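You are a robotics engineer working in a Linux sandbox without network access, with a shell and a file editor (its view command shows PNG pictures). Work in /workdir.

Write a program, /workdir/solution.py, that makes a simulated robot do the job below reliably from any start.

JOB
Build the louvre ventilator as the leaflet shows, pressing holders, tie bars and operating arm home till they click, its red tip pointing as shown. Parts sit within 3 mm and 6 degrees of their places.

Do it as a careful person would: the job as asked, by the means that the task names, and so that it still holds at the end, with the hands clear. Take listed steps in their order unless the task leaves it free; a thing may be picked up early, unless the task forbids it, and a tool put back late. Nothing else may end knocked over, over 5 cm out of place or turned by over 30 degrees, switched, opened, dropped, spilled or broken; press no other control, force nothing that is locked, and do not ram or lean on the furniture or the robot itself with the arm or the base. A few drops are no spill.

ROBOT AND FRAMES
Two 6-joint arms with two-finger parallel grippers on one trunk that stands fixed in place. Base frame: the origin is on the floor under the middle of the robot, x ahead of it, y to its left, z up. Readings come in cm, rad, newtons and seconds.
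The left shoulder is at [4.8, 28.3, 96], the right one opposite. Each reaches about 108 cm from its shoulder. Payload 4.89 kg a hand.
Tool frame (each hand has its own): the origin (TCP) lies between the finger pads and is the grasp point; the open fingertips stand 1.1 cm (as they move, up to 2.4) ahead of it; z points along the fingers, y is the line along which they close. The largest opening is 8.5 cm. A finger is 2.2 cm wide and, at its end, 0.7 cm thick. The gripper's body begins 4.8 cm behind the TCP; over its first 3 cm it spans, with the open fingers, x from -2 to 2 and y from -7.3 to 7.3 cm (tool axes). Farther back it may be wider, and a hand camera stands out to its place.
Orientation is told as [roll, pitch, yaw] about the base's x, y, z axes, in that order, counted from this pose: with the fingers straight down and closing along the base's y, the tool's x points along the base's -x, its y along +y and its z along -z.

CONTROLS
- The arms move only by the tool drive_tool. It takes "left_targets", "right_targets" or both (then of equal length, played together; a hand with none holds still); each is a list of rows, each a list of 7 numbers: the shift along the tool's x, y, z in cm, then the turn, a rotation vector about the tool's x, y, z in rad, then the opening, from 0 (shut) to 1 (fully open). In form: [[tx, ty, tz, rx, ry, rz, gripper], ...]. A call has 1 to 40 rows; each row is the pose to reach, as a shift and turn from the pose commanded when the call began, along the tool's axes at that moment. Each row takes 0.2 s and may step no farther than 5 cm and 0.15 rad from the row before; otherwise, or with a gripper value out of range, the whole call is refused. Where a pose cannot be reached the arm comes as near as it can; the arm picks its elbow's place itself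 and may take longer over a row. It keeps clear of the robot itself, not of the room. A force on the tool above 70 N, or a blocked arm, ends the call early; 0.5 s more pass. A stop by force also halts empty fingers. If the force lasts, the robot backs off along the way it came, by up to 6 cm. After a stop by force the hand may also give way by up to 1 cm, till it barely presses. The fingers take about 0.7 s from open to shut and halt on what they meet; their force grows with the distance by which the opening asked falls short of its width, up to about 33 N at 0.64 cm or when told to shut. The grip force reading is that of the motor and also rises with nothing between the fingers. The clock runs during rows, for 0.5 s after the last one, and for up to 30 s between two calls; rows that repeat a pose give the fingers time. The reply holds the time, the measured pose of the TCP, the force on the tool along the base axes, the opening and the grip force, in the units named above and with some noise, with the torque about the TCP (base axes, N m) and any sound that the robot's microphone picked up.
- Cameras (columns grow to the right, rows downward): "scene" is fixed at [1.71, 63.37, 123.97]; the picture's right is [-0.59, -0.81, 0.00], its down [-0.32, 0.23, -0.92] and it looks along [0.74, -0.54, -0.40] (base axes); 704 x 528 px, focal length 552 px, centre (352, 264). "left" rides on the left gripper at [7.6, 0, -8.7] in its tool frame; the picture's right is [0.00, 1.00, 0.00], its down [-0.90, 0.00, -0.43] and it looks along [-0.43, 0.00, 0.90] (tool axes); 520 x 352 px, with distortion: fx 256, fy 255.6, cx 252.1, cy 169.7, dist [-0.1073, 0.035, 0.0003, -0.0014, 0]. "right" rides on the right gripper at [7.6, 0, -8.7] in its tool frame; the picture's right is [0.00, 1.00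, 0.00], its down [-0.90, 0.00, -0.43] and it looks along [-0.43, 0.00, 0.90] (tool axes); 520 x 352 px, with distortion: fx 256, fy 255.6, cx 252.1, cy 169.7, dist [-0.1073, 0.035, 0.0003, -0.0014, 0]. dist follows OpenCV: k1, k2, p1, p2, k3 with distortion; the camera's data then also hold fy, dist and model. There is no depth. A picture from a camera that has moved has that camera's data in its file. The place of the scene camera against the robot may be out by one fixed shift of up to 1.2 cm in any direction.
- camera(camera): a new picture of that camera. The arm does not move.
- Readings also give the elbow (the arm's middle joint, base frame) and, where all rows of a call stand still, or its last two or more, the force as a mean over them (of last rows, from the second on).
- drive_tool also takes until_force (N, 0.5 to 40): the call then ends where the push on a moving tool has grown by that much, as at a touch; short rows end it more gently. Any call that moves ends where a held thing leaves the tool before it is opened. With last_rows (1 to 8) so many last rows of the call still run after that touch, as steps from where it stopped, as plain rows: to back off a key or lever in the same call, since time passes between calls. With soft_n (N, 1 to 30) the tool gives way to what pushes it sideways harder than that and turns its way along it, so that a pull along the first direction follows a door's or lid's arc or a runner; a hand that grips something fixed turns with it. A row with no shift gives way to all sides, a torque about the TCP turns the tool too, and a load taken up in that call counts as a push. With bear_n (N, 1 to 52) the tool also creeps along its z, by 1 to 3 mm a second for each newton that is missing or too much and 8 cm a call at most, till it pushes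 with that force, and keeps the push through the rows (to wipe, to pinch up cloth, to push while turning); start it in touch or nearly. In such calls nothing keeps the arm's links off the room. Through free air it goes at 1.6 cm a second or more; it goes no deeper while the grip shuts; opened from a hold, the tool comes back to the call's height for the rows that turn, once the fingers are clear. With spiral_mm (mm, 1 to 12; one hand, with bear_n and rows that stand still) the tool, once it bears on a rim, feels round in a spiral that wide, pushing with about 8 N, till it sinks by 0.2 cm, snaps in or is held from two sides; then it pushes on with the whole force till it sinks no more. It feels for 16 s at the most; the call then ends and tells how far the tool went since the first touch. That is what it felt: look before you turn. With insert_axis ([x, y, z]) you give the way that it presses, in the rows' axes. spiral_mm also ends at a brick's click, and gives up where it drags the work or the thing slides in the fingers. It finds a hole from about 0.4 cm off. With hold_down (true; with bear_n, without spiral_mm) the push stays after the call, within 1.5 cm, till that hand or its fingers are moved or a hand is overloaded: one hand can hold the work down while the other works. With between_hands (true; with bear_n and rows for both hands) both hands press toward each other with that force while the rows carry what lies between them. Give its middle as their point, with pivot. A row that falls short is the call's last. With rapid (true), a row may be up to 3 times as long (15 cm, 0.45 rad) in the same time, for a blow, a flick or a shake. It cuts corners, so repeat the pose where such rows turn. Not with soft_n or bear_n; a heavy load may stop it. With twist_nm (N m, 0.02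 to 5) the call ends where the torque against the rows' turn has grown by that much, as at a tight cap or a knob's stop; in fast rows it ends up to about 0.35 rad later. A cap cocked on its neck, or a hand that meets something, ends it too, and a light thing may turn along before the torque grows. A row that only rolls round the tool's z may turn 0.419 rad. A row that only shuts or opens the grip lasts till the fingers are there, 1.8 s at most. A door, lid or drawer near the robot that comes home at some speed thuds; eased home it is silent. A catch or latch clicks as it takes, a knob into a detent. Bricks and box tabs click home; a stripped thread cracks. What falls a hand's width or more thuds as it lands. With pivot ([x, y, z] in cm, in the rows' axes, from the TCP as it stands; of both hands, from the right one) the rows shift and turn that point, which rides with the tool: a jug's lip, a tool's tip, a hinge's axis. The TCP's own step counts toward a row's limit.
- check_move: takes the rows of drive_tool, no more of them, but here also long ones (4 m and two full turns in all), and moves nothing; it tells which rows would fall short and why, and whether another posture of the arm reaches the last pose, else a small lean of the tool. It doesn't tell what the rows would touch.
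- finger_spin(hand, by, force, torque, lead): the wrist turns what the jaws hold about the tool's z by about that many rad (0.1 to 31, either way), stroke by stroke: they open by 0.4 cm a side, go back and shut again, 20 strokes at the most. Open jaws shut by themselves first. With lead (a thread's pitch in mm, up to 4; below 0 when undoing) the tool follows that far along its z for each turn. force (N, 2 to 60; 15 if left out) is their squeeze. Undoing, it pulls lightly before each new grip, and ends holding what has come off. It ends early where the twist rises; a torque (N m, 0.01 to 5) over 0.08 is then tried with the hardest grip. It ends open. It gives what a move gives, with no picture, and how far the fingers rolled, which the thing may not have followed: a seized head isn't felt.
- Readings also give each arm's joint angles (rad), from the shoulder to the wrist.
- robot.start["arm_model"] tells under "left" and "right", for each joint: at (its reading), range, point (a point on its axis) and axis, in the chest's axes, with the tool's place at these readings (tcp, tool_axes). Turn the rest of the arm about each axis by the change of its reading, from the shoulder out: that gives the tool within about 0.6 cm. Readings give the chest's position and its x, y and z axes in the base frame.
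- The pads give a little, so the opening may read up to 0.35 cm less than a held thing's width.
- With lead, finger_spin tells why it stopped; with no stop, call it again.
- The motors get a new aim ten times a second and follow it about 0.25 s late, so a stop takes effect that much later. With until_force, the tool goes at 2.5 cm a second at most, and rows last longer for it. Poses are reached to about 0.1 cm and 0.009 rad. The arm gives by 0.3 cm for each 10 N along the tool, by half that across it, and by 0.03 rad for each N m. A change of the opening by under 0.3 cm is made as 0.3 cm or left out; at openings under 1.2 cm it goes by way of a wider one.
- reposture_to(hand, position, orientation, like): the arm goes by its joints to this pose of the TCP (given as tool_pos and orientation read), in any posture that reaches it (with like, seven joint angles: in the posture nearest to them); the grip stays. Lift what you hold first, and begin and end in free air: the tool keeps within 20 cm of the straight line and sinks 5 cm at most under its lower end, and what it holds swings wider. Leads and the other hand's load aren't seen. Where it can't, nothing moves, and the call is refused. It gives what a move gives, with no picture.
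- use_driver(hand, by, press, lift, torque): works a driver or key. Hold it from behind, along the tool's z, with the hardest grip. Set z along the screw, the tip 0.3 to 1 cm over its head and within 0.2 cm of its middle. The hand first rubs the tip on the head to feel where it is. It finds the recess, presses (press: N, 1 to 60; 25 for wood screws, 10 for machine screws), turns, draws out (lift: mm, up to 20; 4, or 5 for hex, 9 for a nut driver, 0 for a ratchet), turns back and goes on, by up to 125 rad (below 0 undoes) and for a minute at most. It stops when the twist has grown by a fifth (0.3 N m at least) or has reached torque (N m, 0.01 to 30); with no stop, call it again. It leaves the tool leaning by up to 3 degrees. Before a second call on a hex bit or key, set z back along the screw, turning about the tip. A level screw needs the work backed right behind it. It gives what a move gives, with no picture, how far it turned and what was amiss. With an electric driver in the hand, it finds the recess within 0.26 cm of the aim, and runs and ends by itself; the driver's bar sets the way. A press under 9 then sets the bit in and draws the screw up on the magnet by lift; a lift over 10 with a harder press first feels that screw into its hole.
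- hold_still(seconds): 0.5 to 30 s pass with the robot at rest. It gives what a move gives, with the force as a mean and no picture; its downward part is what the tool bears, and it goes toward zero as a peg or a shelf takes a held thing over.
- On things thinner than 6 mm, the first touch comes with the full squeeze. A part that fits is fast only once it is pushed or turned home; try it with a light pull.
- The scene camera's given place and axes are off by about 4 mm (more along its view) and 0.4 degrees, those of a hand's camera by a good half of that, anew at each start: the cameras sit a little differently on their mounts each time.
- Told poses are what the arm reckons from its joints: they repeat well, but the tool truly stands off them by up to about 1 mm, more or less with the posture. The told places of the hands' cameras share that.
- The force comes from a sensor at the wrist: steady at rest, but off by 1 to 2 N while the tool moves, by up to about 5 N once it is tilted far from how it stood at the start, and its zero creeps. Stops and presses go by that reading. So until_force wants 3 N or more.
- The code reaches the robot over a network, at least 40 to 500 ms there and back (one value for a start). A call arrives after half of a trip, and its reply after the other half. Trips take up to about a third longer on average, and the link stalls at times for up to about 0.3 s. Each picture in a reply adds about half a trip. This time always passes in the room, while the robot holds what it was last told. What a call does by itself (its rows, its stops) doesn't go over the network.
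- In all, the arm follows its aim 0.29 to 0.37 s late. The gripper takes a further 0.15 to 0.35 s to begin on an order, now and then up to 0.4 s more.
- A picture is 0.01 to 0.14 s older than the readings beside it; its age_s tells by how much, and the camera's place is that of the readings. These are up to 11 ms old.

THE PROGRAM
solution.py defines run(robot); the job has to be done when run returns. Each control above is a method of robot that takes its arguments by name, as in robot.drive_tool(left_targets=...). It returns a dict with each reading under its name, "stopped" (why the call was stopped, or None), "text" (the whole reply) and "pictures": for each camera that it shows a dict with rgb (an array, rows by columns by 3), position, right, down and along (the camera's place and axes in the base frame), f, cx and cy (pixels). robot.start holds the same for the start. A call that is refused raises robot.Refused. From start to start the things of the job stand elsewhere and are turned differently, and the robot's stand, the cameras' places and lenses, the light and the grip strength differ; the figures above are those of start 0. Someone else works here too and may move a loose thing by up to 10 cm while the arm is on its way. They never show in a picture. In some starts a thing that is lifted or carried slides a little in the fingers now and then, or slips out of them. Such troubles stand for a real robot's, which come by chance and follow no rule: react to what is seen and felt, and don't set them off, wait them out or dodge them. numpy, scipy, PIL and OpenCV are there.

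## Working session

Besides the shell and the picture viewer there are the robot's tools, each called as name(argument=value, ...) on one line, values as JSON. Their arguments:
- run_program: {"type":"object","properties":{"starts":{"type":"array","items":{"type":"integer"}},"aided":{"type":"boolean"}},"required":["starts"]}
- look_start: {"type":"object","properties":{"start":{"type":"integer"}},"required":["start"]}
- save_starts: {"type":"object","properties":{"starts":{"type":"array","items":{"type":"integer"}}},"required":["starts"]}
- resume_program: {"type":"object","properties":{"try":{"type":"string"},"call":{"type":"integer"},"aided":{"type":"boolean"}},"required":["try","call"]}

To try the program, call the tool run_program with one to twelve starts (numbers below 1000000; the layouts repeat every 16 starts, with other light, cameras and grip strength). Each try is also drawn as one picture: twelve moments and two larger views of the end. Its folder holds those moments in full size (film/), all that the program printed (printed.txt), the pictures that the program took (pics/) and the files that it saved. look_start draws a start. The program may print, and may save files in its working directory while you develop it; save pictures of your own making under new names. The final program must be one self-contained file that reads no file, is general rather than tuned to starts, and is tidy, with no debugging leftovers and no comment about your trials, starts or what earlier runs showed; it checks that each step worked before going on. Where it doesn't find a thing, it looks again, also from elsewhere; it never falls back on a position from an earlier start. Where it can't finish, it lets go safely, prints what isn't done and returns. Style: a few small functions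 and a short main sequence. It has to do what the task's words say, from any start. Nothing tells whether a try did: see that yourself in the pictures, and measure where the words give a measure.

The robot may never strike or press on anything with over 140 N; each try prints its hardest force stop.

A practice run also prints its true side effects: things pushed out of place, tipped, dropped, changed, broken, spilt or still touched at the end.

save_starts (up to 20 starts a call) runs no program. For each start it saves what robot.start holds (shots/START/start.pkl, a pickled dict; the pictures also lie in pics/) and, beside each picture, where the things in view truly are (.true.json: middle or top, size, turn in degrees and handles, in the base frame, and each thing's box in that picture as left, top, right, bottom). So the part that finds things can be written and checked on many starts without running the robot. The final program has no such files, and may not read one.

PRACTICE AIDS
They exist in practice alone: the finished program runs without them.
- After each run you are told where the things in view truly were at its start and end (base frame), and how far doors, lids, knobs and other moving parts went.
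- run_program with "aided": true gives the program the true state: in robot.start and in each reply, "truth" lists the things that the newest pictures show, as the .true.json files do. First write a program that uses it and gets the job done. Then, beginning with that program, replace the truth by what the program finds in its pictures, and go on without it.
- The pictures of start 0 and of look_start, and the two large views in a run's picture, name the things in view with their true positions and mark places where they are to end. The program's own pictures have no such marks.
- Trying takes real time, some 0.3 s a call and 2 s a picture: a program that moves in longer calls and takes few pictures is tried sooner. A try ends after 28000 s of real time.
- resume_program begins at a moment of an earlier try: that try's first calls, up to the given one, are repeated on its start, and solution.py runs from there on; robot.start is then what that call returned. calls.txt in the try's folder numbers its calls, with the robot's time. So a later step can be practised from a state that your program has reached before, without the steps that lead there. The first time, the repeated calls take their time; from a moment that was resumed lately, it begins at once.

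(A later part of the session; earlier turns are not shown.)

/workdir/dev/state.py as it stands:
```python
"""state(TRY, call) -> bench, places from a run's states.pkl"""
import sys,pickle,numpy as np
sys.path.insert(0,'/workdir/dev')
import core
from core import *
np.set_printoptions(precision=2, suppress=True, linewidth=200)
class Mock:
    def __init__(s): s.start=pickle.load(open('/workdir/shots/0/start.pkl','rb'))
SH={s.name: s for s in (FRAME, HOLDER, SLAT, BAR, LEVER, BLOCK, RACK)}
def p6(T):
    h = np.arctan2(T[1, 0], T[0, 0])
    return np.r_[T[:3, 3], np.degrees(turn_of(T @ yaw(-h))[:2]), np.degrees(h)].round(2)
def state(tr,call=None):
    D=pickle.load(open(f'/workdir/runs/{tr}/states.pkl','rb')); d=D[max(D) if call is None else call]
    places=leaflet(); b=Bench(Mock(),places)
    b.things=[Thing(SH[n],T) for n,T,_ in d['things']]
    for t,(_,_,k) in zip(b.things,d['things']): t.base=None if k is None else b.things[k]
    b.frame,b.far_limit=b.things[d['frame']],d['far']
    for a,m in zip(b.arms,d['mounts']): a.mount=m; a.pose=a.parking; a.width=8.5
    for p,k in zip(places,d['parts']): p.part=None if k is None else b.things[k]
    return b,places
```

```bash
cd /workdir && ls dev && cat dev/g_.py && cat dev/h_.py && cat dev/build.sh
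```

```text
__pycache__
a_.py
b_.py
barser.py
base.py
build.sh
c_.py
calL0.pkl
chroma.py
core.py
core_old.py
d_.py
data
drops_.py
e_.py
ed.py
ends.py
ends2.py
exp_tail.py
f_.py
final_v1.py
fit_frame.py
fit_frame2.py
fit_frame3.py
fit_more.py
fit_rest.py
fit_slat.py
frame0.pkl
frame1.pkl
frame2.pkl
frame3.pkl
frames.pkl
g_.py
geo.py
grab.py
grabloc.py
h_.py
held.py
lean2_.py
lean_.py
locpics.py
margins.py
margins2.py
mock.py
moves.py
pics.py
pr.sh
replay.py
series.py
show.py
src_v1
src_v2
src_v3
src_v4
state.py
survey.py
t1.py
t10.py
t11.py
t2.py
t3.py
t4.py
t5.py
t6.py
t7.py
t8.py
t9.py
tail.py
tools.py
tr.sh
traced.py
import state as S, core as m, pickle, glob, numpy as np
np.set_printoptions(precision=1,suppress=True)
def load(tr,call):
    d=pickle.load(open(f'/workdir/runs/{tr}/states.pkl','rb'))[call]
    SH={s.name:s for s in (m.FRAME,m.HOLDER,m.SLAT,m.BAR,m.LEVER,m.BLOCK,m.RACK)}
    places=m.leaflet(); b=m.Bench(S.Mock(),places)
    b.things=[m.Thing(SH[n],T) for n,T,_ in d['things']]
    for t,(_,_,k) in zip(b.things,d['things']): t.base=None if k is None else b.things[k]
    b.frame,b.far_limit=b.things[d['frame']],d['far']
    for p,k in zip(places,d['parts']): p.part=None if k is None else b.things[k]
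    return b,places
seen=set()
for f in sorted(glob.glob('/workdir/runs/03[59]_*')+glob.glob('/workdir/runs/040_*')):
    tr=f.split('/')[-1]; lay=int(tr.split('start')[1])%16
    if lay in seen: continue
    seen.add(lay)
    for call in sorted(pickle.load(open(f+'/states.pkl','rb')))[-3:]:
        b,places=load(tr,call); place=next(p for p in places if not p.part)
        plan=m.choose(b,[t for t in b.things if t.shape is place.shape and t.base is not b.frame],place.target(b.frame))
        if not plan: print(lay,place.name,'no plan'); continue
        arm,part=plan.first_arm,plan.part
        arm.pose=part.pose@plan.first_grasp.hold; arm.width=plan.first_grasp.width
        arm.part,arm.origin=part,m.Thing(part.shape,part.pose,part.base); part.put(part.pose,arm)
        w=m.way_up(b,arm)
        if place.shape is m.LEVER or len(w)>2:
            print(lay,place.name,'frame',b.frame.middle[:2],'part',part.middle[:2],'inward',(w[-1]-w[0])[:3,3],'wanted',round(b.frame.middle[0]-4-part.middle[0]),'min room',round(min(b.clearance(arm,t) for t in m.subdivided(w[0],w[1:],0.5)),2))
"""h_.py TRY: replays up to the first search after the drop; pickles bench + pictures"""
import sys,re,pickle,numpy as np
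import replay as R
name=sys.argv[1]; f=R.folder(name)
n=int(re.match(r'\[(\d+)\]',next(l for l in open(f+'/trace.txt') if 'DROP' in l))[1])
def prepare(m):
    plain=m.Bench.seen_seated
    def seen(bench,part,pictures):
        if m._STATE['n']>n:
            d=m._dump(bench,bench.places)
            pics=[dict(rgb=p.rgb.astype(np.uint8),focal=p.focal,centre=p.centre,lens=p.lens,told=p.told,arm=bench.arms.index(p.arm),grippers=[(g.pose,) for g in p.grippers]) for p in pictures]
            pickle.dump((d,pics,[a.pose for a in bench.arms]),open(f'/workdir/dev/data/drop_{name}.pkl','wb')); raise R.Done
        return plain(bench,part,pictures)
    m.Bench.seen_seated=seen
R.replay(name,prepare=prepare)
print(name,'ok')
#!/bin/bash
# build.sh [dev [try call [stop]] | final]
cd /workdir; cat src/[0-9]_*.py > dev/core.py; cat dev/core.py dev/tail.py > dev/traced.py
[ "$1" = dev ] && cp dev/traced.py solution.py
[ -n "$2" ] && [ "$2" != - ] && sed -i "s/^_RESUME = None.*/_RESUME = ('$2', $3)/" solution.py
[ -n "$4" ] && sed -i "s/^_STOP = None.*/_STOP = $4/" solution.py
[ -n "$5" ] && sed -i "s/^_DROPS = .*/_DROPS = $5/" solution.py
[ "$1" = final ] && cp dev/core.py solution.py
true
```

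```bash
cd /workdir && cat src/4_bench.py
```

```text
# ---------------------------------------------------------------- the bench

# How well the edges of a thing must match for it to count as found, and as still where it was.
SURE = {FRAME: 0.42, BLOCK: 0.42, RACK: 0.5, BAR: 0.58, LEVER: 0.52, HOLDER: 0.45, SLAT: 0.45}
STILL = {FRAME: 0.36, BLOCK: 0.3, RACK: 0.38, BAR: 0.46, LEVER: 0.4, HOLDER: 0.3, SLAT: 0.33}
SURE_ASTRAY = 0.6        # for a part that may lie anywhere and any way
BEYOND_DOUBT = 0.78


def looking_at(point, distance, heading, tilt):
    """The pose of a tool whose camera, turned so and tilted so from straight down, looks at the point."""
    camera = pose(point) @ yaw(heading) @ pitch(-tilt) @ DOWN @ shift(z=-distance)
    return camera @ inv(CAMERA)


def level_spread(thing, reach, turn):
    """The spread of a fit that lets a thing slide and turn on what it rests on."""
    up = np.abs(thing.pose[2, :3]) > 0.75
    return (*(reach * ~up), *(turn * up))


def can_rest(shape, where, things):
    """Whether a shape at that pose rests on the table or on one of the things, and stands in none."""
    core = (shape.low + shape.high) / 2 + np.linspace(-0.3, 0.3, 25)[:, None, None] * (shape.high - shape.low)
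    if any(thing.distance(carry(where, core.reshape(-1, 3)), 0.1) == 0 for thing in things):
        return False
    body = Thing(shape, where)
    return body.outline[:, 2].min() < TABLE + 0.8 or any(body.gap(thing, 1.2) < 1.2 for thing in things)


class Bench:
    """Both arms and everything known to be on the table."""

    def __init__(self, robot, places):
        self.robot, self.places = robot, places
        self.arms = [Arm(robot, 'left'), Arm(robot, 'right')]
        self.things = []
        self.missing = []
        self.frame = Thing(FRAME, np.eye(4))
        self.far_limit = np.inf

    def other(self, arm):
        return self.arms[arm is self.arms[0]]

    def members(self, thing):
        return [member for member in self.things if member.base is thing]

    def free_seats(self, part):
        """Where on the stands there is room for the part."""
        seats = (Thing(part.shape, stand.pose @ seat, stand) for stand in self.things
                 for seat in SEATS.get((part.shape, stand.shape), ()))
        return [seat for seat in seats
                if all(seat.gap(thing, 1) >= 1 for thing in self.things if thing not in (seat.base, part))]

    # moving

    def clearance(self, arm, tool, opening=None, things=None, limit=1.5):
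        """The room between the arm at that pose, with what it holds, and the things and the table."""
        moving = [arm.gripper(tool, opening)]
        if arm.part:
            moving.append(Thing(arm.part.shape, tool @ arm.part.local))
        wrist = arm.posture(tool)[2][4:8]
        lowest = min(wrist[:, 2].min() - 7, *(thing.outline[:, 2].min() for thing in moving))
        room = min(limit, lowest - TABLE)
        if lowest < ABOVE_ALL + 0.2:
            for thing in self.things if things is None else things:
                if thing is not arm.part:
                    room = min(room, thing.distance(wrist, limit + 7) - 7, *(thing.gap(body, limit) for body in moving))
        return room

    def drawn_back(self, arm, tool):
        """The pose, drawn toward the robot so that it is in reach and keeps off the leaflet."""
        points = arm.gripper(tool).outline
        if arm.part:
            points = np.vstack([points, carry(tool @ arm.part.local, arm.part.shape.points)])
        excess = (points[:, 0] - self.far_limit - 0.3 * (points[:, 2] - ABOVE_ALL)).max()
        return arm.within_reach(shift(x=-max(0, excess)) @ tool)

    def route(self, arm, goal):
        """Poses that lead to the goal clear of all things."""
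        needed = min(0.8, self.clearance(arm, arm.pose) - 0.1, self.clearance(arm, goal) - 0.1)
        for lift, long_way in itertools.product((0, 4, 9, 15), (False, True)):
            middle = [self.drawn_back(arm, shift(z=lift) @ tool) for tool in sweep(arm.pose, goal, long_way)]
            way = subdivided(arm.pose, [*middle, goal])
            angles = np.array([arm.posture(tool)[1] for tool in (arm.pose, *way)])
            if np.abs(np.diff(angles)).max() < 1 and all(self.clearance(arm, tool) >= needed for tool in way):
                return way
        raise Trouble(f'no clear way for the {arm.name} arm')

    def travel(self, arm, goal):
        """Takes the tool to a pose above the things; the other arm first makes way if need be."""
        way, other = self.route(arm, arm.within_reach(goal)), self.other(arm)
        if min(arm.gap(tool, other) for tool in way) < 2.5:
            self.park(other)
        arm.move(way)

    def park(self, arm):
        arm.move(self.route(arm, arm.parking))

    # looking

    def picture(self, arm):
        data = self.robot.camera(camera=arm.name)['pictures'][arm.name]
        return Picture(data, arm, [hand.gripper() for hand in self.arms])

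    def picture_from(self, arm, tool):
        if not arm.part:
            arm.opening = FULL_OPENING
        self.travel(arm, tool)
        return self.picture(arm)

    def overview(self, back=0.0):
        """Pictures of the whole table from high up."""
        return [self.picture_from(arm, shift(x - back, y * arm.side, 110) @ DOWN) for arm in self.arms
                for x, y in ((60, 44), (80, 42), (78, 14), (60, 14))]

    def views_of(self, point, distance, tilt):
        """Pictures of a place from three sides, by the nearer of the free hands."""
        arm = min(self.arms, key=lambda arm: (bool(arm.part), norm(point - arm.shoulder)))
        views = [looking_at(carry(pose(point) @ yaw(heading), (4, 0, 0)), distance, heading, tilt)
                 for heading in np.array((0.9, 0, -1.3)) * arm.side]
        return [self.picture_from(arm, self.drawn_back(arm, tool)) for tool in views]

    def locate(self, thing, pictures, area=WORK_AREA, astray=False):
        """Searches the area for a thing on the table, or for one astray in any rest; true if it is found."""
        shape, members = thing.shape, self.members(thing)
        scene = [other for other in self.things if other is not thing and other not in members]
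        rivals = [other for other in scene if other.shape is shape and astray]
        length = np.ptp(shape.points, axis=0).max()
        spread = (2.5 if shape in (BAR, RACK) else 0.8, 0.8, 0.4 * astray,
                  0.1 * astray, 0.6 / length * astray, 1.2 / length)
        needed = SURE_ASTRAY if astray else SURE[shape]
        best, support, base = thing.pose, needed, thing.base
        for rest, ways in perches(shape) if astray else [(np.eye(4), [np.eye(4)])]:
            candidates = search(thing, members, pictures, area, rest @ ways[0])
            free = (where @ inv(ways[0]) for where in candidates if can_rest(shape, where, scene))
            for where in itertools.islice(free, 6):
                fits = []
                for way in ways:
                    thing.put(where @ way, None)
                    fits.append(Fit(thing, pictures, scene, spread, members, where, rivals))
                fit = max(fits, key=lambda fit: fit.evidence)
                doubtful = fit.count <= 100 or astray and fit.weakest < needed - 0.1
                if fit.support > support and not doubtful and can_rest(shape, fit.pose, scene):
                    best, support, base = fit.pose, fit.support, None
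            if support > BEYOND_DOUBT:
                break
        thing.put(best @ yaw(np.pi * (shape is FRAME and best[0, 0] < 0)), base)
        if support > needed and thing not in self.things:
            self.things.append(thing)
        return support > needed

    def look_for(self, thing, pictures, area=WORK_AREA, astray=False):
        """Finds a thing in the pictures, or else in new ones of the whole table."""
        if not (self.locate(thing, pictures, area, astray)
                or any(self.locate(thing, self.overview(back), WORK_AREA, astray) for back in (3, 7))):
            raise Trouble(f'cannot find the {thing.shape.name}')

    def seen_seated(self, part, pictures):
        """Whether the part is in a free seat or in one of its places; if so, it is put there."""
        places = [place for place in self.places if place.shape is part.shape and place.part in (None, part)]
        seats = self.free_seats(part) + [Thing(part.shape, place.target(self.frame), self.frame) for place in places]
        scene = [thing for thing in self.things if thing is not part]
        fits = {seat: Fit(seat, pictures, scene, (0.3, 0.3, 0.6, 0.03, 0.03, 0.02)) for seat in seats}
        likely = [seat for seat, fit in fits.items()
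                  if fit.count > 100 and min(fit.support - 0.1, fit.weakest) > SURE[part.shape]]
        if likely:
            seat = max(likely, key=lambda seat: fits[seat].evidence)
            part.put(fits[seat].pose, seat.base)
        return bool(likely)

    def find_again(self, thing):
        """Finds a thing that has been moved or has fallen, and first what it stood on."""
        if thing.base:
            self.find_again(thing.base)
        x, y, _ = thing.middle
        half = 14 + np.ptp(thing.shape.points, axis=0).max() / 2
        pictures, is_part = self.views_of((x, y, TABLE + 3), 36, 0.4), thing.shape in LYING
        if not (is_part and self.seen_seated(thing, pictures)):
            self.look_for(thing, pictures, (x - half, x + half, y - half, y + half), is_part)

    def confirm(self, thing, pictures, spread, axes=None):
        """Corrects where a thing is; the pictures must show it about there."""
        fit = Fit(thing, pictures, self.things, spread, self.members(thing), axes)
        if fit.count < 25 or fit.weakest < STILL[thing.shape]:
            raise Moved(thing)
        thing.put(fit.pose, thing.base)

    def check_frame(self, picture):
        """Corrects where the frame is for the hand that took the picture."""
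        kept, turned = (Fit(self.frame, [picture], self.things, spread, self.members(self.frame))
                        for spread in ((0.3, 0.3, 0, 0, 0, 0), (1.0, 1.0, 0, 0, 0, 0.04)))
        fit = turned if turned.support > kept.support + 0.03 else kept
        if fit.weakest < STILL[FRAME]:
            raise Moved(self.frame)
        self.frame.put(fit.pose, None)
        return picture

    def placed_by_frame(self, picture):
        """The picture, with its camera's place corrected by the frame that it shows."""
        fit = Fit(self.frame, [picture], self.things, (0.3, 0.3, 0.15, 0.002, 0.002, 0.004), self.members(self.frame))
        if fit.count > 100 and fit.support > SURE[FRAME]:
            picture.told = self.frame.pose @ inv(fit.pose) @ picture.told
        return picture

    def look_at_work(self, arm, watched):
        own = self.check_frame(self.picture(arm))
        return [own, self.placed_by_frame(self.picture(self.other(arm)))] if watched else [own]

    def post_watcher(self, arm, part, tools):
        """Sets the other hand where it best sees the part from the side; false if there is no room."""
        watcher, options = self.other(arm), []
        hiding = [thing for thing in self.things if thing is not arm.part] + [part, arm.gripper(tools[-1])]
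        for heading, tilt, distance in itertools.product(np.arange(0, 1.7, 0.4), (0.9, 1.1), (25, 30, 36, 44)):
            tool = self.drawn_back(watcher, looking_at(part.middle + (0, 0, 2.5), distance, arm.side * heading, tilt))
            if watcher.spare(tool) > 0 and min(watcher.gap(tool, arm, at) for at in tools) > 3.5:
                hidden = np.any([thing.hides(part.outline, (tool @ CAMERA)[:3, 3]) for thing in hiding], axis=0)
                broadside = 1.5 - abs(tool[:3, 1] @ tools[-1][:3, 1])
                options.append(((~hidden).mean() * broadside ** 0.5 / distance ** 0.7, tool))
        watcher.opening = FULL_OPENING
        for _, tool in sorted(options, key=lambda option: -option[0]):
            if self.clearance(watcher, tool, FULL_OPENING) >= 1.2:
                way = self.route(watcher, tool)
                if min(watcher.gap(step, arm) for step in way) > 2:
                    return watcher.drive(way)
        return False

    def survey(self):
        """Finds the frame, calibrates both hand cameras on it, and finds all the parts."""
        for arm in self.arms:
            arm.rise(110 - arm.pose[2, 3])
        pictures = self.overview()
        self.look_for(self.frame, pictures)
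        self.far_limit = self.frame.middle[0] + 19
        for arm in self.arms:
            self.calibrate_camera(arm)
        for shape, stand in ((HOLDER, Thing(BLOCK, np.eye(4))), (SLAT, Thing(RACK, np.eye(4)))):
            self.things += [Thing(shape, seat, stand) for seat in SEATS[shape, stand.shape]]
            self.look_for(stand, pictures)
        for shape in (LEVER, BAR, BAR):
            self.look_for(Thing(shape, np.eye(4)), pictures)

    def calibrate_camera(self, arm):
        views = ((-3, 34, 0, 0.45), (-4, 30, -1.3, 0.45), (-6, 29, 0, 0.15), (-6, 29, 1.2, 0.45), (3, 31, 0, 0.9))
        for _ in range(3):
            tools = [looking_at(self.frame.middle + (x, 0, 0), distance, heading * arm.side, tilt)
                     for x, distance, heading, tilt in views]
            if calibrate(arm, self.frame, [self.picture_from(arm, tool) for tool in tools], self.things):
                return
            self.find_again(self.frame)
        raise Trouble(f'cannot calibrate the {arm.name} camera')
```

```bash
cd /workdir && cat src/5_work.py
```

```text
# ---------------------------------------------------------------- taking and setting down

# hold is the tool's pose in the part's axes, closing the same before the fingers have turned the part.
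Grasp = collections.namedtuple('Grasp', 'cost width hold closing leans')
# The arm that sets the part in with that grasp, turned by flip, and the arm and grasp that first take it.
Plan = collections.namedtuple('Plan', 'arm part grasp flip first_arm first_grasp')
HALF_TURNS = (0.0, np.pi)


def grasp_at(cost, point, width, heading, tilt, lean=0.0):
    """A way to hold a part; tilt (along the part) and lean (across it) are in degrees."""
    hold, foot = pose(point) @ yaw(heading) @ pitch(-np.radians(tilt)) @ DOWN, shift(point[0], 0, 0.5)
    return Grasp(cost, width, hold, foot @ roll(np.radians(lean)) @ inv(foot) @ hold, bool(lean))


def low_grasp(cost, x, width, heading, tilt, lean=0.0, above=0.14):
    """A grasp of a flat part, with the fingertips so far above what it lies on."""
    tip = pitch(-np.radians(tilt))[[0, 2], :3] @ (0, 0, -fingertip(width))
    height = above - tip[1] + 1.1 * abs(np.sin(np.radians(tilt))) + 1.4 * abs(np.sin(np.radians(lean)))
    return grasp_at(cost, (x - 0.55 * tip[0] * np.cos(heading), 0, height), width, heading, tilt, lean)


GRASPS = {
    FRAME: [grasp_at(cost, (x, y, 4.2), width, heading + half_turn, 0) for half_turn in HALF_TURNS
            for cost, x, y, width, heading in ((0, -13.6, 3.35, 1.35, np.pi / 2), (0, -13.6, -3.35, 1.35, np.pi / 2),
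                                               (9, 0, 18, 1.94, 0), (9, 0, -18, 1.94, 0))],
    HOLDER: [grasp_at(cost + extra, (0, 0, z), 1.38, heading, tilt) for heading in HALF_TURNS
             for z, extra in ((8.9, 0), (10.3, 9)) for tilt, cost in ((28, 0), (36, 0.8), (20, 1.2), (44, 2.5))],
    SLAT: [grasp_at(0.35 * abs(x) + abs(tilt) / 15 + extra, (x, 0, z), 0.4, heading, tilt)
           for heading in HALF_TURNS for z, extra in ((6.6, 0), (8.6, 9))
           for x in (0, -2, 2, -4, 4, -6, 6) for tilt in (0, 10, 20, -15, -30, -40)],
    BAR: [low_grasp(0.3 * abs(x) + (tilt / 25) ** 2 + 0.3 * abs(lean), x, 1.4, heading, tilt, lean)
          for heading in HALF_TURNS for x in PITCH * np.array((-0.5, 0.5, -1.5, 1.5))
          for tilt in (0, 12, 24, -12, -24, -36, -45) for lean in (0, -12, 12)],
    LEVER: [low_grasp((tilt / 10) ** 2 + abs(lean), 0, 1.58, heading, tilt, lean, above=0.7)
            for heading in HALF_TURNS for tilt in (0, 12, -12) for lean in (0, -7, 7)],
}


def lying_grasps(part):
    """Ways to hold a part near either end, as it lies."""
    way = max(LYING[part.shape], key=lambda way: (part.pose @ inv(way))[2, 2])
    length, width, height = np.ptp(carry(way, part.shape.points), axis=0)
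    grasps = [low_grasp(abs(tilt) / 30 + 0.5 * abs(x) + 0.3 * abs(lean), x, width, heading, tilt, lean,
                        above=max(0.14, height - 1.0))
              for heading in HALF_TURNS for x in (0.35 * length, -0.35 * length, length / 2 - 1.2, 1.2 - length / 2)
              for tilt, lean in ((0, 0), (25, 0), (-25, 0), (40, 0), (-40, 0), (55, 0), (0, 14), (0, -14))]
    return [grasp._replace(hold=inv(way) @ grasp.hold, closing=inv(way) @ grasp.closing) for grasp in grasps]


def flips_of(shape):
    """The turns about the vertical that leave a part as it is."""
    return (0.0,) if shape is LEVER else HALF_TURNS


def lifted(tool, thing, least=0.0):
    """The tool raised so far that the thing, rising with it, clears all that stands on the table."""
    return shift(z=max(least, ABOVE_ALL - thing.outline[:, 2].min())) @ tool


def tool_for(arm, target, height=0.0):
    """The tool's pose that puts the held part at that height over the target."""
    return shift(z=height) @ target @ inv(arm.part.local)


def spare_reach(arm, part, tool):
    """The reach that the arm has to spare with the part in hand, there and lifted."""
    return min(arm.spare(tool), arm.spare(lifted(tool, part, 3.0)))


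def meeting(plan):
    """The part's pose when it is passed from hand to hand: both point down and toward each other."""
    first, second = plan.first_grasp.hold, plan.grasp.hold
    up, left = -unit(first[:3, 2] + second[:3, 2]), plan.arm.side * unit(first[:3, 2] - second[:3, 2])
    turned = pose(turn=Rotation.from_matrix([np.cross(left, up), left, up]).as_rotvec())
    where = shift(68, 0, 100) @ turned @ pose(-(first[:3, 3] + second[:3, 3]) / 2)
    return lifted(shift(z=2) @ where, Thing(plan.part.shape, where))


def can_pass(plan):
    """Whether both hands reach the part at their meeting, clear of each other and of the part."""
    part, hands = Thing(plan.part.shape, meeting(plan)), []
    for arm, grasp in ((plan.first_arm, plan.first_grasp), (plan.arm, plan.grasp)):
        tool = part.pose @ grasp.hold
        hands.append(arm.gripper(tool, grasp.width + 2 * SLACK))
        if min(arm.spare(tool), arm.spare(tool @ shift(z=-14))) < 2 or hands[-1].gap(part, 0.3) < 0.3:
            return False
    return hands[0].gap(hands[1], 0.8) >= 0.8


class Stance:
    """An arm with a grasp on a part, where it takes the part or lets it go."""

    def __init__(self, arm, part, grasp, tool, flip=0.0):
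        self.arm, self.part, self.grasp, self.tool, self.flip = arm, part, grasp, tool, flip
        self.spare = spare_reach(arm, part, tool)

    def leads_to(self, end):
        """An upright part stays in the hand as it is; any other is passed to the other hand."""
        if self.part.upright:
            return self.arm is end.arm and self.grasp is end.grasp
        facing = self.grasp.hold[:3, 2] @ end.grasp.hold[:3, 2]
        return self.arm is not end.arm and -0.4 < facing < 0.5 and not end.grasp.leans


def effort(start, end):
    return ((start.grasp.cost + end.grasp.cost) / 2 + 0.4 * max(0, 5 - min(start.spare, end.spare))
            + 0.03 * norm(start.tool[:3, 3] - start.arm.shoulder) + 0.3 * norm(turn_of(end.tool @ inv(DOWN))))


def choose(bench, parts, target, grasps=None, may_turn=True):
    """The easiest choice of arm, part and grasp that can both take the part and set it at the target."""
    @functools.cache
    def room(stance, part, height, slack):
        others = [thing for thing in bench.things if thing is not part]
        return bench.clearance(stance.arm, shift(z=height) @ stance.tool, stance.grasp.width + slack, others)

    shape = parts[0].shape
    grasps, flips = grasps or GRASPS[shape], flips_of(shape) if may_turn else (0.0,)
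    starts = [Stance(arm, part, grasp, part.pose @ grasp.closing) for part in parts
              for grasp in (grasps if part.upright else lying_grasps(part)) for arm in bench.arms]
    ends = [Stance(arm, Thing(shape, target @ yaw(flip)), grasp, target @ yaw(flip) @ grasp.hold, flip)
            for arm in bench.arms for grasp in grasps for flip in flips]
    starts, ends = ([stance for stance in stances if stance.spare > 0] for stances in (starts, ends))
    pairs = [(start, end) for end in ends for start in starts if start.leads_to(end)]
    for start, end in sorted(pairs, key=lambda pair: effort(*pair)):
        plan = Plan(end.arm, start.part, end.grasp, end.flip, start.arm, start.grasp)
        if (room(start, plan.part, 0.4, SLACK) > 0.42 and room(end, plan.part, 1.6 * (shape is LEVER), EASE) > 0.1
                and (start.arm is end.arm or can_pass(plan))):
            return plan
    return None


def choose_for_seat(bench, part, seat):
    """The plan to set a part into a seat; a part that is to lie there may be held anywhere."""
    grasps = GRASPS[part.shape] * bool(seat.upright) + lying_grasps(seat) * (part.shape in (BAR, LEVER))
    return choose(bench, [part], seat.pose, grasps)


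def look_again(bench, part, picture):
    """Makes sure that a thing, and what it stands on, is where it was; a part in a slot goes with its stand."""
    if bench.frame in (part, part.base):
        bench.check_frame(picture)
        return
    if part.base:
        bench.confirm(part.base, [picture], level_spread(part.base, 0.8, 0.05))
    if part.base and part.shape in (HOLDER, SLAT):
        with contextlib.suppress(Moved):
            bench.confirm(part, [picture], level_spread(part, 0.3, 0.02))
    else:
        bench.confirm(part, [picture], level_spread(part, 0.8, 0.08))


def grip(arm, part, grasp):
    """Shuts the fingers on the part, which must then be felt between them."""
    miss = inv(arm.pose) @ part.pose @ grasp.closing
    arm.set_opening(0)
    if abs(arm.width - grasp.width) > 0.3:
        arm.set_opening(max(arm.width, grasp.width) + EASE)
        raise Moved(part, 'is not between the fingers')
    arm.part, arm.part_width, arm.origin = part, grasp.width, Thing(part.shape, part.pose, part.base)
    part.put(arm.pose @ pose(miss[:3, 3] * (1, 0, 1), turn_of(miss) * (0, 1, 0)) @ inv(grasp.hold), arm)


def close_on(bench, arm, part, grasp):
    """Looks at the part once more, comes down round it and grips it."""
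    start = part.pose @ grasp.closing
    look_again(bench, part, bench.picture_from(arm, lifted(start, arm.gripper(start, 0), 4.0)))
    up = part.pose[:3, 2] if part.upright else np.array((0, 0, 1))
    entry, near = (pose(height * up) @ part.pose @ grasp.closing for height in (3.5, 0.5))
    arm.opening = min(FULL_OPENING, grasp.width + SLACK)
    arm.move([shift(z=arm.pose[2, 3] - entry[2, 3]) @ entry], hold=4)
    if not arm.drive([entry, near], until_force=6) or arm.pose[2, 3] > near[2, 3] + 0.3:
        raise Moved(part, 'is in the way of the fingers')
    if part.shape in (BAR, LEVER) and part.base is not bench.frame:
        bench.confirm(part, [bench.picture(arm)], level_spread(part, 0.3, 0.02))
    arm.settle(part.pose @ grasp.closing, tolerance=0.08, tries=3)
    grip(arm, part, grasp)


def pass_over(bench, plan):
    """Passes the part from the hand that took it to the other one."""
    giver, taker, part = plan.first_arm, plan.arm, plan.part
    bench.park(taker)
    bench.travel(giver, tool_for(giver, meeting(plan)))
    tool = part.pose @ plan.grasp.hold
    taker.opening = min(FULL_OPENING, plan.grasp.width + 2 * SLACK)
    bench.travel(taker, tool @ shift(z=-14))
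    try:
        taker.move([tool @ shift(z=-0.5)], until_force=6)
        taker.settle(tool, tolerance=0.08, tries=3)
        grip(taker, part, plan.grasp)
        giver.part, taker.origin = None, giver.origin
        giver.set_opening(min(FULL_OPENING, giver.width + 2 * SLACK))
    finally:
        for arm in (taker, giver):
            if not arm.part:
                arm.drive([arm.pose @ shift(z=-14)])
                bench.park(arm)


def way_up(bench, arm):
    """Poses that lift the held part clear; one that lay near the table's edge is first carried in low."""
    way, offset = [shift(z=3) @ arm.pose], arm.part.middle - bench.frame.middle
    for _ in np.arange(offset[0], -5, 2) if arm.origin.base is None else ():
        steps = shift(2) @ way[-1], shift(y=2 * np.sign(offset[1])) @ way[-1]
        way += [step for step in steps if arm.spare(step) > 0 and bench.clearance(arm, step) > 0.7][:1]
    high = lifted(tool_for(arm, arm.origin.pose), arm.origin)
    return [*way, arm.within_reach(way[-1] @ inv(way[0]) @ high)]


def take(bench, plan):
    """Grips the part, lifts it clear, and brings it into the hand that is to set it in."""
    arm = plan.first_arm
    close_on(bench, arm, plan.part, plan.first_grasp)
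    arm.drive(way_up(bench, arm), stride=2.5)
    if arm is not plan.arm:
        pass_over(bench, plan)


def measure_hold(bench, arm, pictures):
    """Corrects how the part sits in the fingers; tells by how much it was off."""
    part, before = arm.part, arm.part.outline
    axes = pose(arm.pose[:3, 3], turn_of(part.pose))
    twist = 0.006 * (part.shape in (SLAT, BAR))
    little = (0, 0.15, 0, 0, 0.03, 0) if part.shape is HOLDER else (0.4, 0.15, 0.3, 0, 0.03, twist)
    much = (1.6, 0.15, 1.6, 0, 0.25, twist)
    kept, slid = (Fit(part, pictures, bench.things, spread, axes=axes) for spread in (little, much))
    fit = slid if slid.support > kept.support + 0.05 else kept
    if fit.support < 0.42:
        raise Trouble(f'cannot see how the {part.shape.name} sits in the fingers')
    part.put(fit.pose, arm)
    return norm(part.outline - before, axis=1).max()


def side_steps(radius):
    """Offsets to try in turn when a part catches: none, then all round."""
    return [shift()] + [yaw(k * np.pi / 4) @ shift(radius) @ yaw(-k * np.pi / 4) for k in (0, 4, 2, 6, 1, 5, 3, 7)]


def set_down(bench, arm, seat):
    """Sets the held part down in a seat of its stand, or where else it has lain."""
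    bench.travel(arm, lifted(tool_for(arm, seat.pose), seat))
    picture = bench.picture(arm)
    if seat.base:
        bench.confirm(seat.base, [picture], level_spread(seat.base, 0.8, 0.05))
    with contextlib.suppress(Trouble):
        measure_hold(bench, arm, [picture])
    for step in side_steps(0.15):
        goal = step @ seat.pose
        arm.drive([tool_for(arm, goal, 2.8)], until_force=6)
        arm.settle(tool_for(arm, goal, max(2.8, arm.part.pose[2, 3] - goal[2, 3])), tolerance=0.08, tries=3)
        arm.drive([tool_for(arm, goal, -0.2)], stride=0.15, until_force=4)
        if arm.part.pose[2, 3] - goal[2, 3] < 0.7:
            break
    arm.release(seat.pose, seat.base)


def put_away(bench, arm):
    """Sets the held part down where it came from, or else in a free seat."""
    seats = [arm.origin] * (arm.origin.base is not bench.frame) + bench.free_seats(arm.part)
    for seat, flip in itertools.product(seats, flips_of(arm.part.shape)):
        turned = Thing(seat.shape, seat.pose @ yaw(flip), seat.base)
        hand = arm.gripper(tool_for(arm, turned.pose))
        if (hand.pose[2, 2] < -0.5 and spare_reach(arm, turned, hand.pose) > 0
                and all(hand.gap(thing, 0.1) > 0 for thing in bench.things)):
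            return set_down(bench, arm, turned)
    raise Trouble(f'no room to set the {arm.part.shape.name} down')


def nudge(bench, thing, target):
    """Grips a thing where it stands and moves it to the target without lifting it."""
    plan, base, step = choose(bench, [thing], target, may_turn=False), thing.base, inv(thing.pose) @ target
    if plan is None:
        raise Trouble(f'no way to grip the {thing.shape.name}')
    arm = plan.arm
    close_on(bench, arm, thing, plan.grasp)
    goal = arm.origin.pose @ step
    try:
        arm.move([tool_for(arm, goal)], stride=0.4, until_force=30)
        arm.settle(tool_for(arm, goal), tolerance=0.04)
    finally:
        if arm.part:
            arm.release(goal, base)


# ---------------------------------------------------------------- fitting parts

# view: the height over its seat at which the held part is looked at. heights: those at which
# it is felt whether it has caught; the first is just clear. touch: the force that tells so.
# inside: the height under which it has gone in. pressed: where to press it home.
Joint = collections.namedtuple('Joint', 'view heights touch inside pressed')
JOINTS = {
    HOLDER: Joint(3.1, (1.95, 1.3, 0.95, 0.6), 10.0, 1.1, [(0, 0, 9.9)]),
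    SLAT: Joint(10.4, (9.2, 8.75, 8.52, 7.78, 7.55, 7.2, 6.9, 5.6, 4.2, 2.8, 1.4, 0.4, 0.15, -0.05, -0.25),
                2.2, 0.45, []),
    BAR: Joint(4.5, (1.45, 0.9, 0.65, 0.4), 2.6, 0.58, [(PITCH * k, 0, 1.0) for k in (0.5, -0.5, 1.5, -1.5)]),
    LEVER: Joint(9.5, (1.6, 0.95, 0.6), 2.6, 0.78, [(0, 0, 1.55)]),
}
OUTWARD_LEAN = 0.004     # the holders lean apart by a hair, which lets the slats in more easily
PIN = (0, 0, 10.4)


class Place:
    """Where a part belongs, in the frame's axes; holders are the places that it rests in.

    aside tells how far beside it the held part is looked at.
    chosen is the part that has been taken for it, part the same once it is home.
    """

    def __init__(self, name, shape, local, holders=(), aside=(0, 0)):
        self.name, self.shape, self.local, self.holders = name, shape, local, holders
        self.view = shift(*aside, JOINTS[shape].view)
        self.chosen = self.part = None

    def target(self, frame):
        """The place as the frame lies now, lined up with the pins of its holders."""
        nominal = frame.pose @ self.local
        if not self.holders or not all(holder.part for holder in self.holders):
            return nominal
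        along, across, _ = np.transpose([carry(inv(nominal) @ holder.part.pose, PIN) for holder in self.holders])
        return nominal @ pose((along.mean(), across.mean(), 0), (0, 0, np.polyfit(along, across, 1)[0]))

    def lean(self, frame):
        """How far the pin of the holder in this place stands off where it should."""
        return norm((carry(self.part.pose, PIN) - carry(self.target(frame), PIN))[:2])


def leaflet():
    """The places in the leaflet's order."""
    holders = [Place(f'holder {k + 1}', HOLDER, shift(x, y, 0.6) @ pitch(np.sign(x) * OUTWARD_LEAN))
               for k, (x, y) in enumerate(SOCKETS)]
    rows = holders[:5], holders[5:]
    slats = [Place(f'slat {k + 1}', SLAT, shift(0, SOCKETS[k][1], 2.6), pair) for k, pair in enumerate(zip(*rows))]
    bars = [Place(f'{name} tie bar', BAR, shift(x, 0, 10.5) @ yaw(np.pi / 2), row, (-0.4 * x, 0))
            for name, x, row in zip(('far', 'near'), (ROW, -ROW), rows)]
    return [*holders, *slats, *bars, Place('operating arm', LEVER, shift(*TAB, 3.65), aside=(0, -3))]


def straighten(bench, holders, tolerance):
    """Measures how the holders lean, and sets those upright that lean by more than the tolerance."""
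    for last in (False, False, False, True):
        middle = np.mean([carry(holder.part.pose, (0, 0, 7)) for holder in holders], axis=0)
        pictures = bench.views_of(middle, 27, 0.85)
        bench.check_frame(pictures[1])
        pictures = [bench.placed_by_frame(picture) for picture in pictures]
        for holder in holders:
            with contextlib.suppress(Moved):
                bench.confirm(holder.part, pictures, (0, 0, 0, 0.05, 0.05, 0), holder.part.pose)
        crooked = [holder for holder in holders if holder.lean(bench.frame) > tolerance]
        if last or not crooked:
            return
        for holder in crooked:
            nudge(bench, holder.part, holder.target(bench.frame))


def line_up(bench, plan, place, watched):
    """Looks at the held part beside its place until it rests there; gives the pose that it is to take."""
    arm = plan.arm
    for _ in range(4):
        goal = tool_for(arm, place.view @ place.target(bench.frame) @ yaw(plan.flip))
        climb = goal[2, 3] - arm.pose[2, 3]
        arrived = arm.drive([shift(z=climb) @ arm.pose, goal] if climb > 1 else [goal], until_force=6)
        if not arrived:
            arm.rise(1.5)
        if measure_hold(bench, arm, bench.look_at_work(arm, watched)) < 0.35 and arrived:
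            return place.target(bench.frame) @ yaw(plan.flip)
    raise Trouble(f'the {place.shape.name} does not come to rest over its place')


def feel_in(arm, goal):
    """Lowers the part into its place until it meets something; gives the load on the free hand."""
    shape = arm.part.shape
    joint, ends = JOINTS[shape], carry(arm.part.local, [shape.low.min(0), shape.high.max(0)])
    approach = [tool_for(arm, goal, height) for height in (joint.view, joint.heights[0] + 0.7)]
    clear = arm.drive(approach, until_force=6)
    rest = arm.load
    for height in joint.heights if clear else ():
        if height == joint.heights[0]:
            arm.settle(tool_for(arm, goal, height), ends, 0.1, 3)
        else:
            arm.drive([tool_for(arm, goal, height)], stride=0.3)
        push = arm.load - rest
        if push[2] > joint.touch or shape is SLAT and abs(push[4]) > 0.2:
            break
    return rest


def push_down(arm, goal, rest, limit, lowest):
    """Pushes straight down in small steps until a click, the force limit or the lowest height."""
    clicks = arm.clicks
    while arm.clicks == clicks and arm.load[2] - rest[2] < limit and arm.pose[2, 3] > lowest:
        level = shift(z=arm.pose[2, 3] - goal[2, 3]) @ goal
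        if not arm.drive([shift(z=-0.35) @ between(arm.pose, level, 0.7)], stride=0.2):
            return
    arm.drive([shift(z=max(0, arm.load[2] - rest[2] - 2) / 18) @ arm.pose])


def bring_in(bench, plan, place, watched):
    """Sets the held part into its place, stepping aside whenever it catches; gives the tool's pose there."""
    arm, joint, along = plan.arm, JOINTS[place.shape], 0.0
    for step in side_steps(0.1):
        goal = (shift(along) if place.shape is SLAT else step) @ line_up(bench, plan, place, watched)
        clicks, rest = arm.clicks, feel_in(arm, goal)
        if place.shape in (HOLDER, BAR) and arm.clicks == clicks and arm.part.pose[2, 3] - goal[2, 3] < joint.inside:
            push_down(arm, tool_for(arm, goal), rest, 28, tool_for(arm, goal)[2, 3] - 0.6)
        if arm.clicks > clicks or arm.part.pose[2, 3] - goal[2, 3] < joint.inside:
            return tool_for(arm, goal)
        push = arm.load - rest
        along -= 0.06 * np.sign(arm.pose[0, 3] - goal[0, 3] - 100 * push[4] / max(push[2], 1))
    raise Trouble(f'the {place.shape.name} does not go in')


def press_home(arm, part, tool):
    """Presses the part down with the shut fingers, holding the hand as it did when placing it."""
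    shut = arm.gripper(pose(turn=turn_of(tool)), 0).outline
    tips, clicks = shut[shut[:, 2] < shut[:, 2].min() + 0.1].mean(0), arm.clicks
    for spot in JOINTS[part.shape].pressed:
        goal = pose(carry(part.pose, spot) - tips, turn_of(tool))
        if arm.spare(goal) > 0 and arm.clicks == clicks:
            arm.opening = 1.3
            arm.drive([shift(z=arm.pose[2, 3] - goal[2, 3]) @ goal], hold=6)
            arm.drive([shift(z=0.5) @ goal], until_force=6)
            arm.set_opening(0)
            push_down(arm, goal, arm.load, 52, goal[2, 3] - 1.2)
            arm.withdraw()


def is_seated(bench, part, place, pictures):
    """Measures where the released part is; true if that is its place."""
    spread = {HOLDER: (0, 0, 0, 0.04, 0.04, 0), SLAT: (0.3, 0.2, 1.0, 0, 0.04, 0),
              BAR: (0.3, 0.3, 1.0, 0, 0.05, 0.01), LEVER: (0.2, 0.2, 1.0, 0, 0.06, 0.08)}[part.shape]
    bench.confirm(part, pictures, spread, part.pose)
    return abs(part.pose[2, 3] - place.target(bench.frame)[2, 3]) < 0.22


def lay_aside(bench, part):
    """Takes a part off the frame and sets it down on a stand."""
    for seat in bench.free_seats(part):
        plan = choose_for_seat(bench, part, seat)
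        if plan:
            take(bench, plan)
            return set_down(bench, plan.arm, Thing(seat.shape, seat.pose @ yaw(plan.flip), seat.base))
    raise Trouble(f'no room to set the {part.shape.name} down')


def install(bench, plan, place):
    """Fits the held part, lets go, and checks that it is home."""
    arm, part = plan.arm, plan.part
    on_view = Thing(part.shape, place.view @ place.target(bench.frame) @ yaw(plan.flip))
    bench.travel(arm, lifted(tool_for(arm, on_view.pose), on_view))
    bench.check_frame(bench.picture(arm))
    tools = [arm.pose, tool_for(arm, on_view.pose), tool_for(arm, place.target(bench.frame) @ yaw(plan.flip))]
    watched, clicks = bench.post_watcher(arm, on_view, tools), arm.clicks
    tool = bring_in(bench, plan, place, watched)
    arm.release(place.target(bench.frame), bench.frame)
    if arm.clicks == clicks:
        press_home(arm, part, tool)
    place.part = part if arm.clicks > clicks else None
    arm.set_opening(FULL_OPENING)
    seated = is_seated(bench, part, place, bench.look_at_work(arm, watched))
    if seated and part.shape is SLAT:
        place.part = part
    if place.part is None:
        lay_aside(bench, part)
        if seated and part.shape in (BAR, LEVER):
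            part.put(part.pose @ inv(LYING[part.shape][0]) @ LYING[part.shape][2], part.base)
            raise Trouble(f'the {place.name} goes in without a click; it may be upside down')
        raise Trouble(f'the {place.name} is not home')


# ---------------------------------------------------------------- the job

def clear_up(bench):
    """Takes the hands up, finds again what is missing, and puts away what a hand still holds."""
    for arm in bench.arms:
        arm.withdraw(0.5 + 2 * bool(arm.part))
    for thing in list(bench.missing):
        if thing.base not in bench.arms and all(thing is not place.part for place in bench.places):
            bench.find_again(thing)
        bench.missing.remove(thing)
    for arm in bench.arms:
        if arm.part:
            put_away(bench, arm)


def by_way_of_stand(bench, parts, target):
    """A plan that sets one of the parts into a seat from which it can be taken to the target, and that seat."""
    for part in parts:
        here = part.pose, part.base
        for seat in bench.free_seats(part):
            part.put(seat.pose, seat.base)
            onward = choose(bench, [part], target)
            part.put(*here)
            plan = onward and choose_for_seat(bench, part, seat)
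            if plan:
                return plan, Thing(seat.shape, seat.pose @ yaw(plan.flip), seat.base)
    raise Trouble(f'no way to bring the {parts[0].shape.name} to its place')


def fetch(bench, place):
    """Takes a part for the place; if no hand can bring one there at once, by way of a stand."""
    for _ in range(3):
        target = place.target(bench.frame)
        parts = [thing for thing in bench.things if thing.shape is place.shape and thing.base is not bench.frame]
        plan = choose(bench, parts, target)
        plan, seat = (plan, None) if plan else by_way_of_stand(bench, parts, target)
        place.chosen = plan.part
        take(bench, plan)
        if seat is None:
            return plan
        set_down(bench, plan.arm, seat)
    raise Trouble(f'the {place.shape.name} does not get to its place')


def is_over(part, frame):
    return (np.abs(carry(inv(frame.pose), part.outline)) < FRAME.high.max(0))[:, :2].all(1).any()


def fill(bench, place, attempt):
    """Builds in the part for one place."""
    if place.part:
        return
    if place.chosen and is_over(place.chosen, bench.frame):
        lay_aside(bench, place.chosen)
    if place.holders:
        straighten(bench, place.holders, 0.12 - 0.005 * attempt)
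    install(bench, fetch(bench, place), place)


def in_easy_reach(bench, place):
    placed = Thing(place.shape, place.target(bench.frame))
    return any(spare_reach(arm, placed, placed.pose @ grasp.hold) > 3.5
               for arm in bench.arms for grasp in GRASPS[place.shape])


def draw_frame_nearer(bench, attempt):
    """Slides the frame toward the robot if a place on it is hard to reach."""
    if not all(in_easy_reach(bench, place) for place in bench.places):
        nudge(bench, bench.frame, shift(-4.3) @ bench.frame.pose)


def persist(bench, step, *arguments):
    """Carries out a step, and after a trouble clears up and begins it anew."""
    for attempt in range(10):
        try:
            clear_up(bench)
            return step(bench, *arguments, attempt)
        except Trouble as trouble:
            print(f'Trouble: {trouble}.')
            if isinstance(trouble, Moved) and trouble.thing not in bench.missing:
                bench.missing.append(trouble.thing)
    raise Trouble('it does not work')


def run(robot):
    bench = Bench(robot, leaflet())
    try:
        bench.survey()
        persist(bench, draw_frame_nearer)
        for place in bench.places:
            persist(bench, fill, place)
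    except Trouble as trouble:
        print(f'Stopped: {trouble}. Not done:', ', '.join(place.name for place in bench.places if not place.part))
        bench.missing.clear()
        with contextlib.suppress(Trouble):
            clear_up(bench)
    for arm in bench.arms:
        with contextlib.suppress(Trouble):
            bench.park(arm)
```

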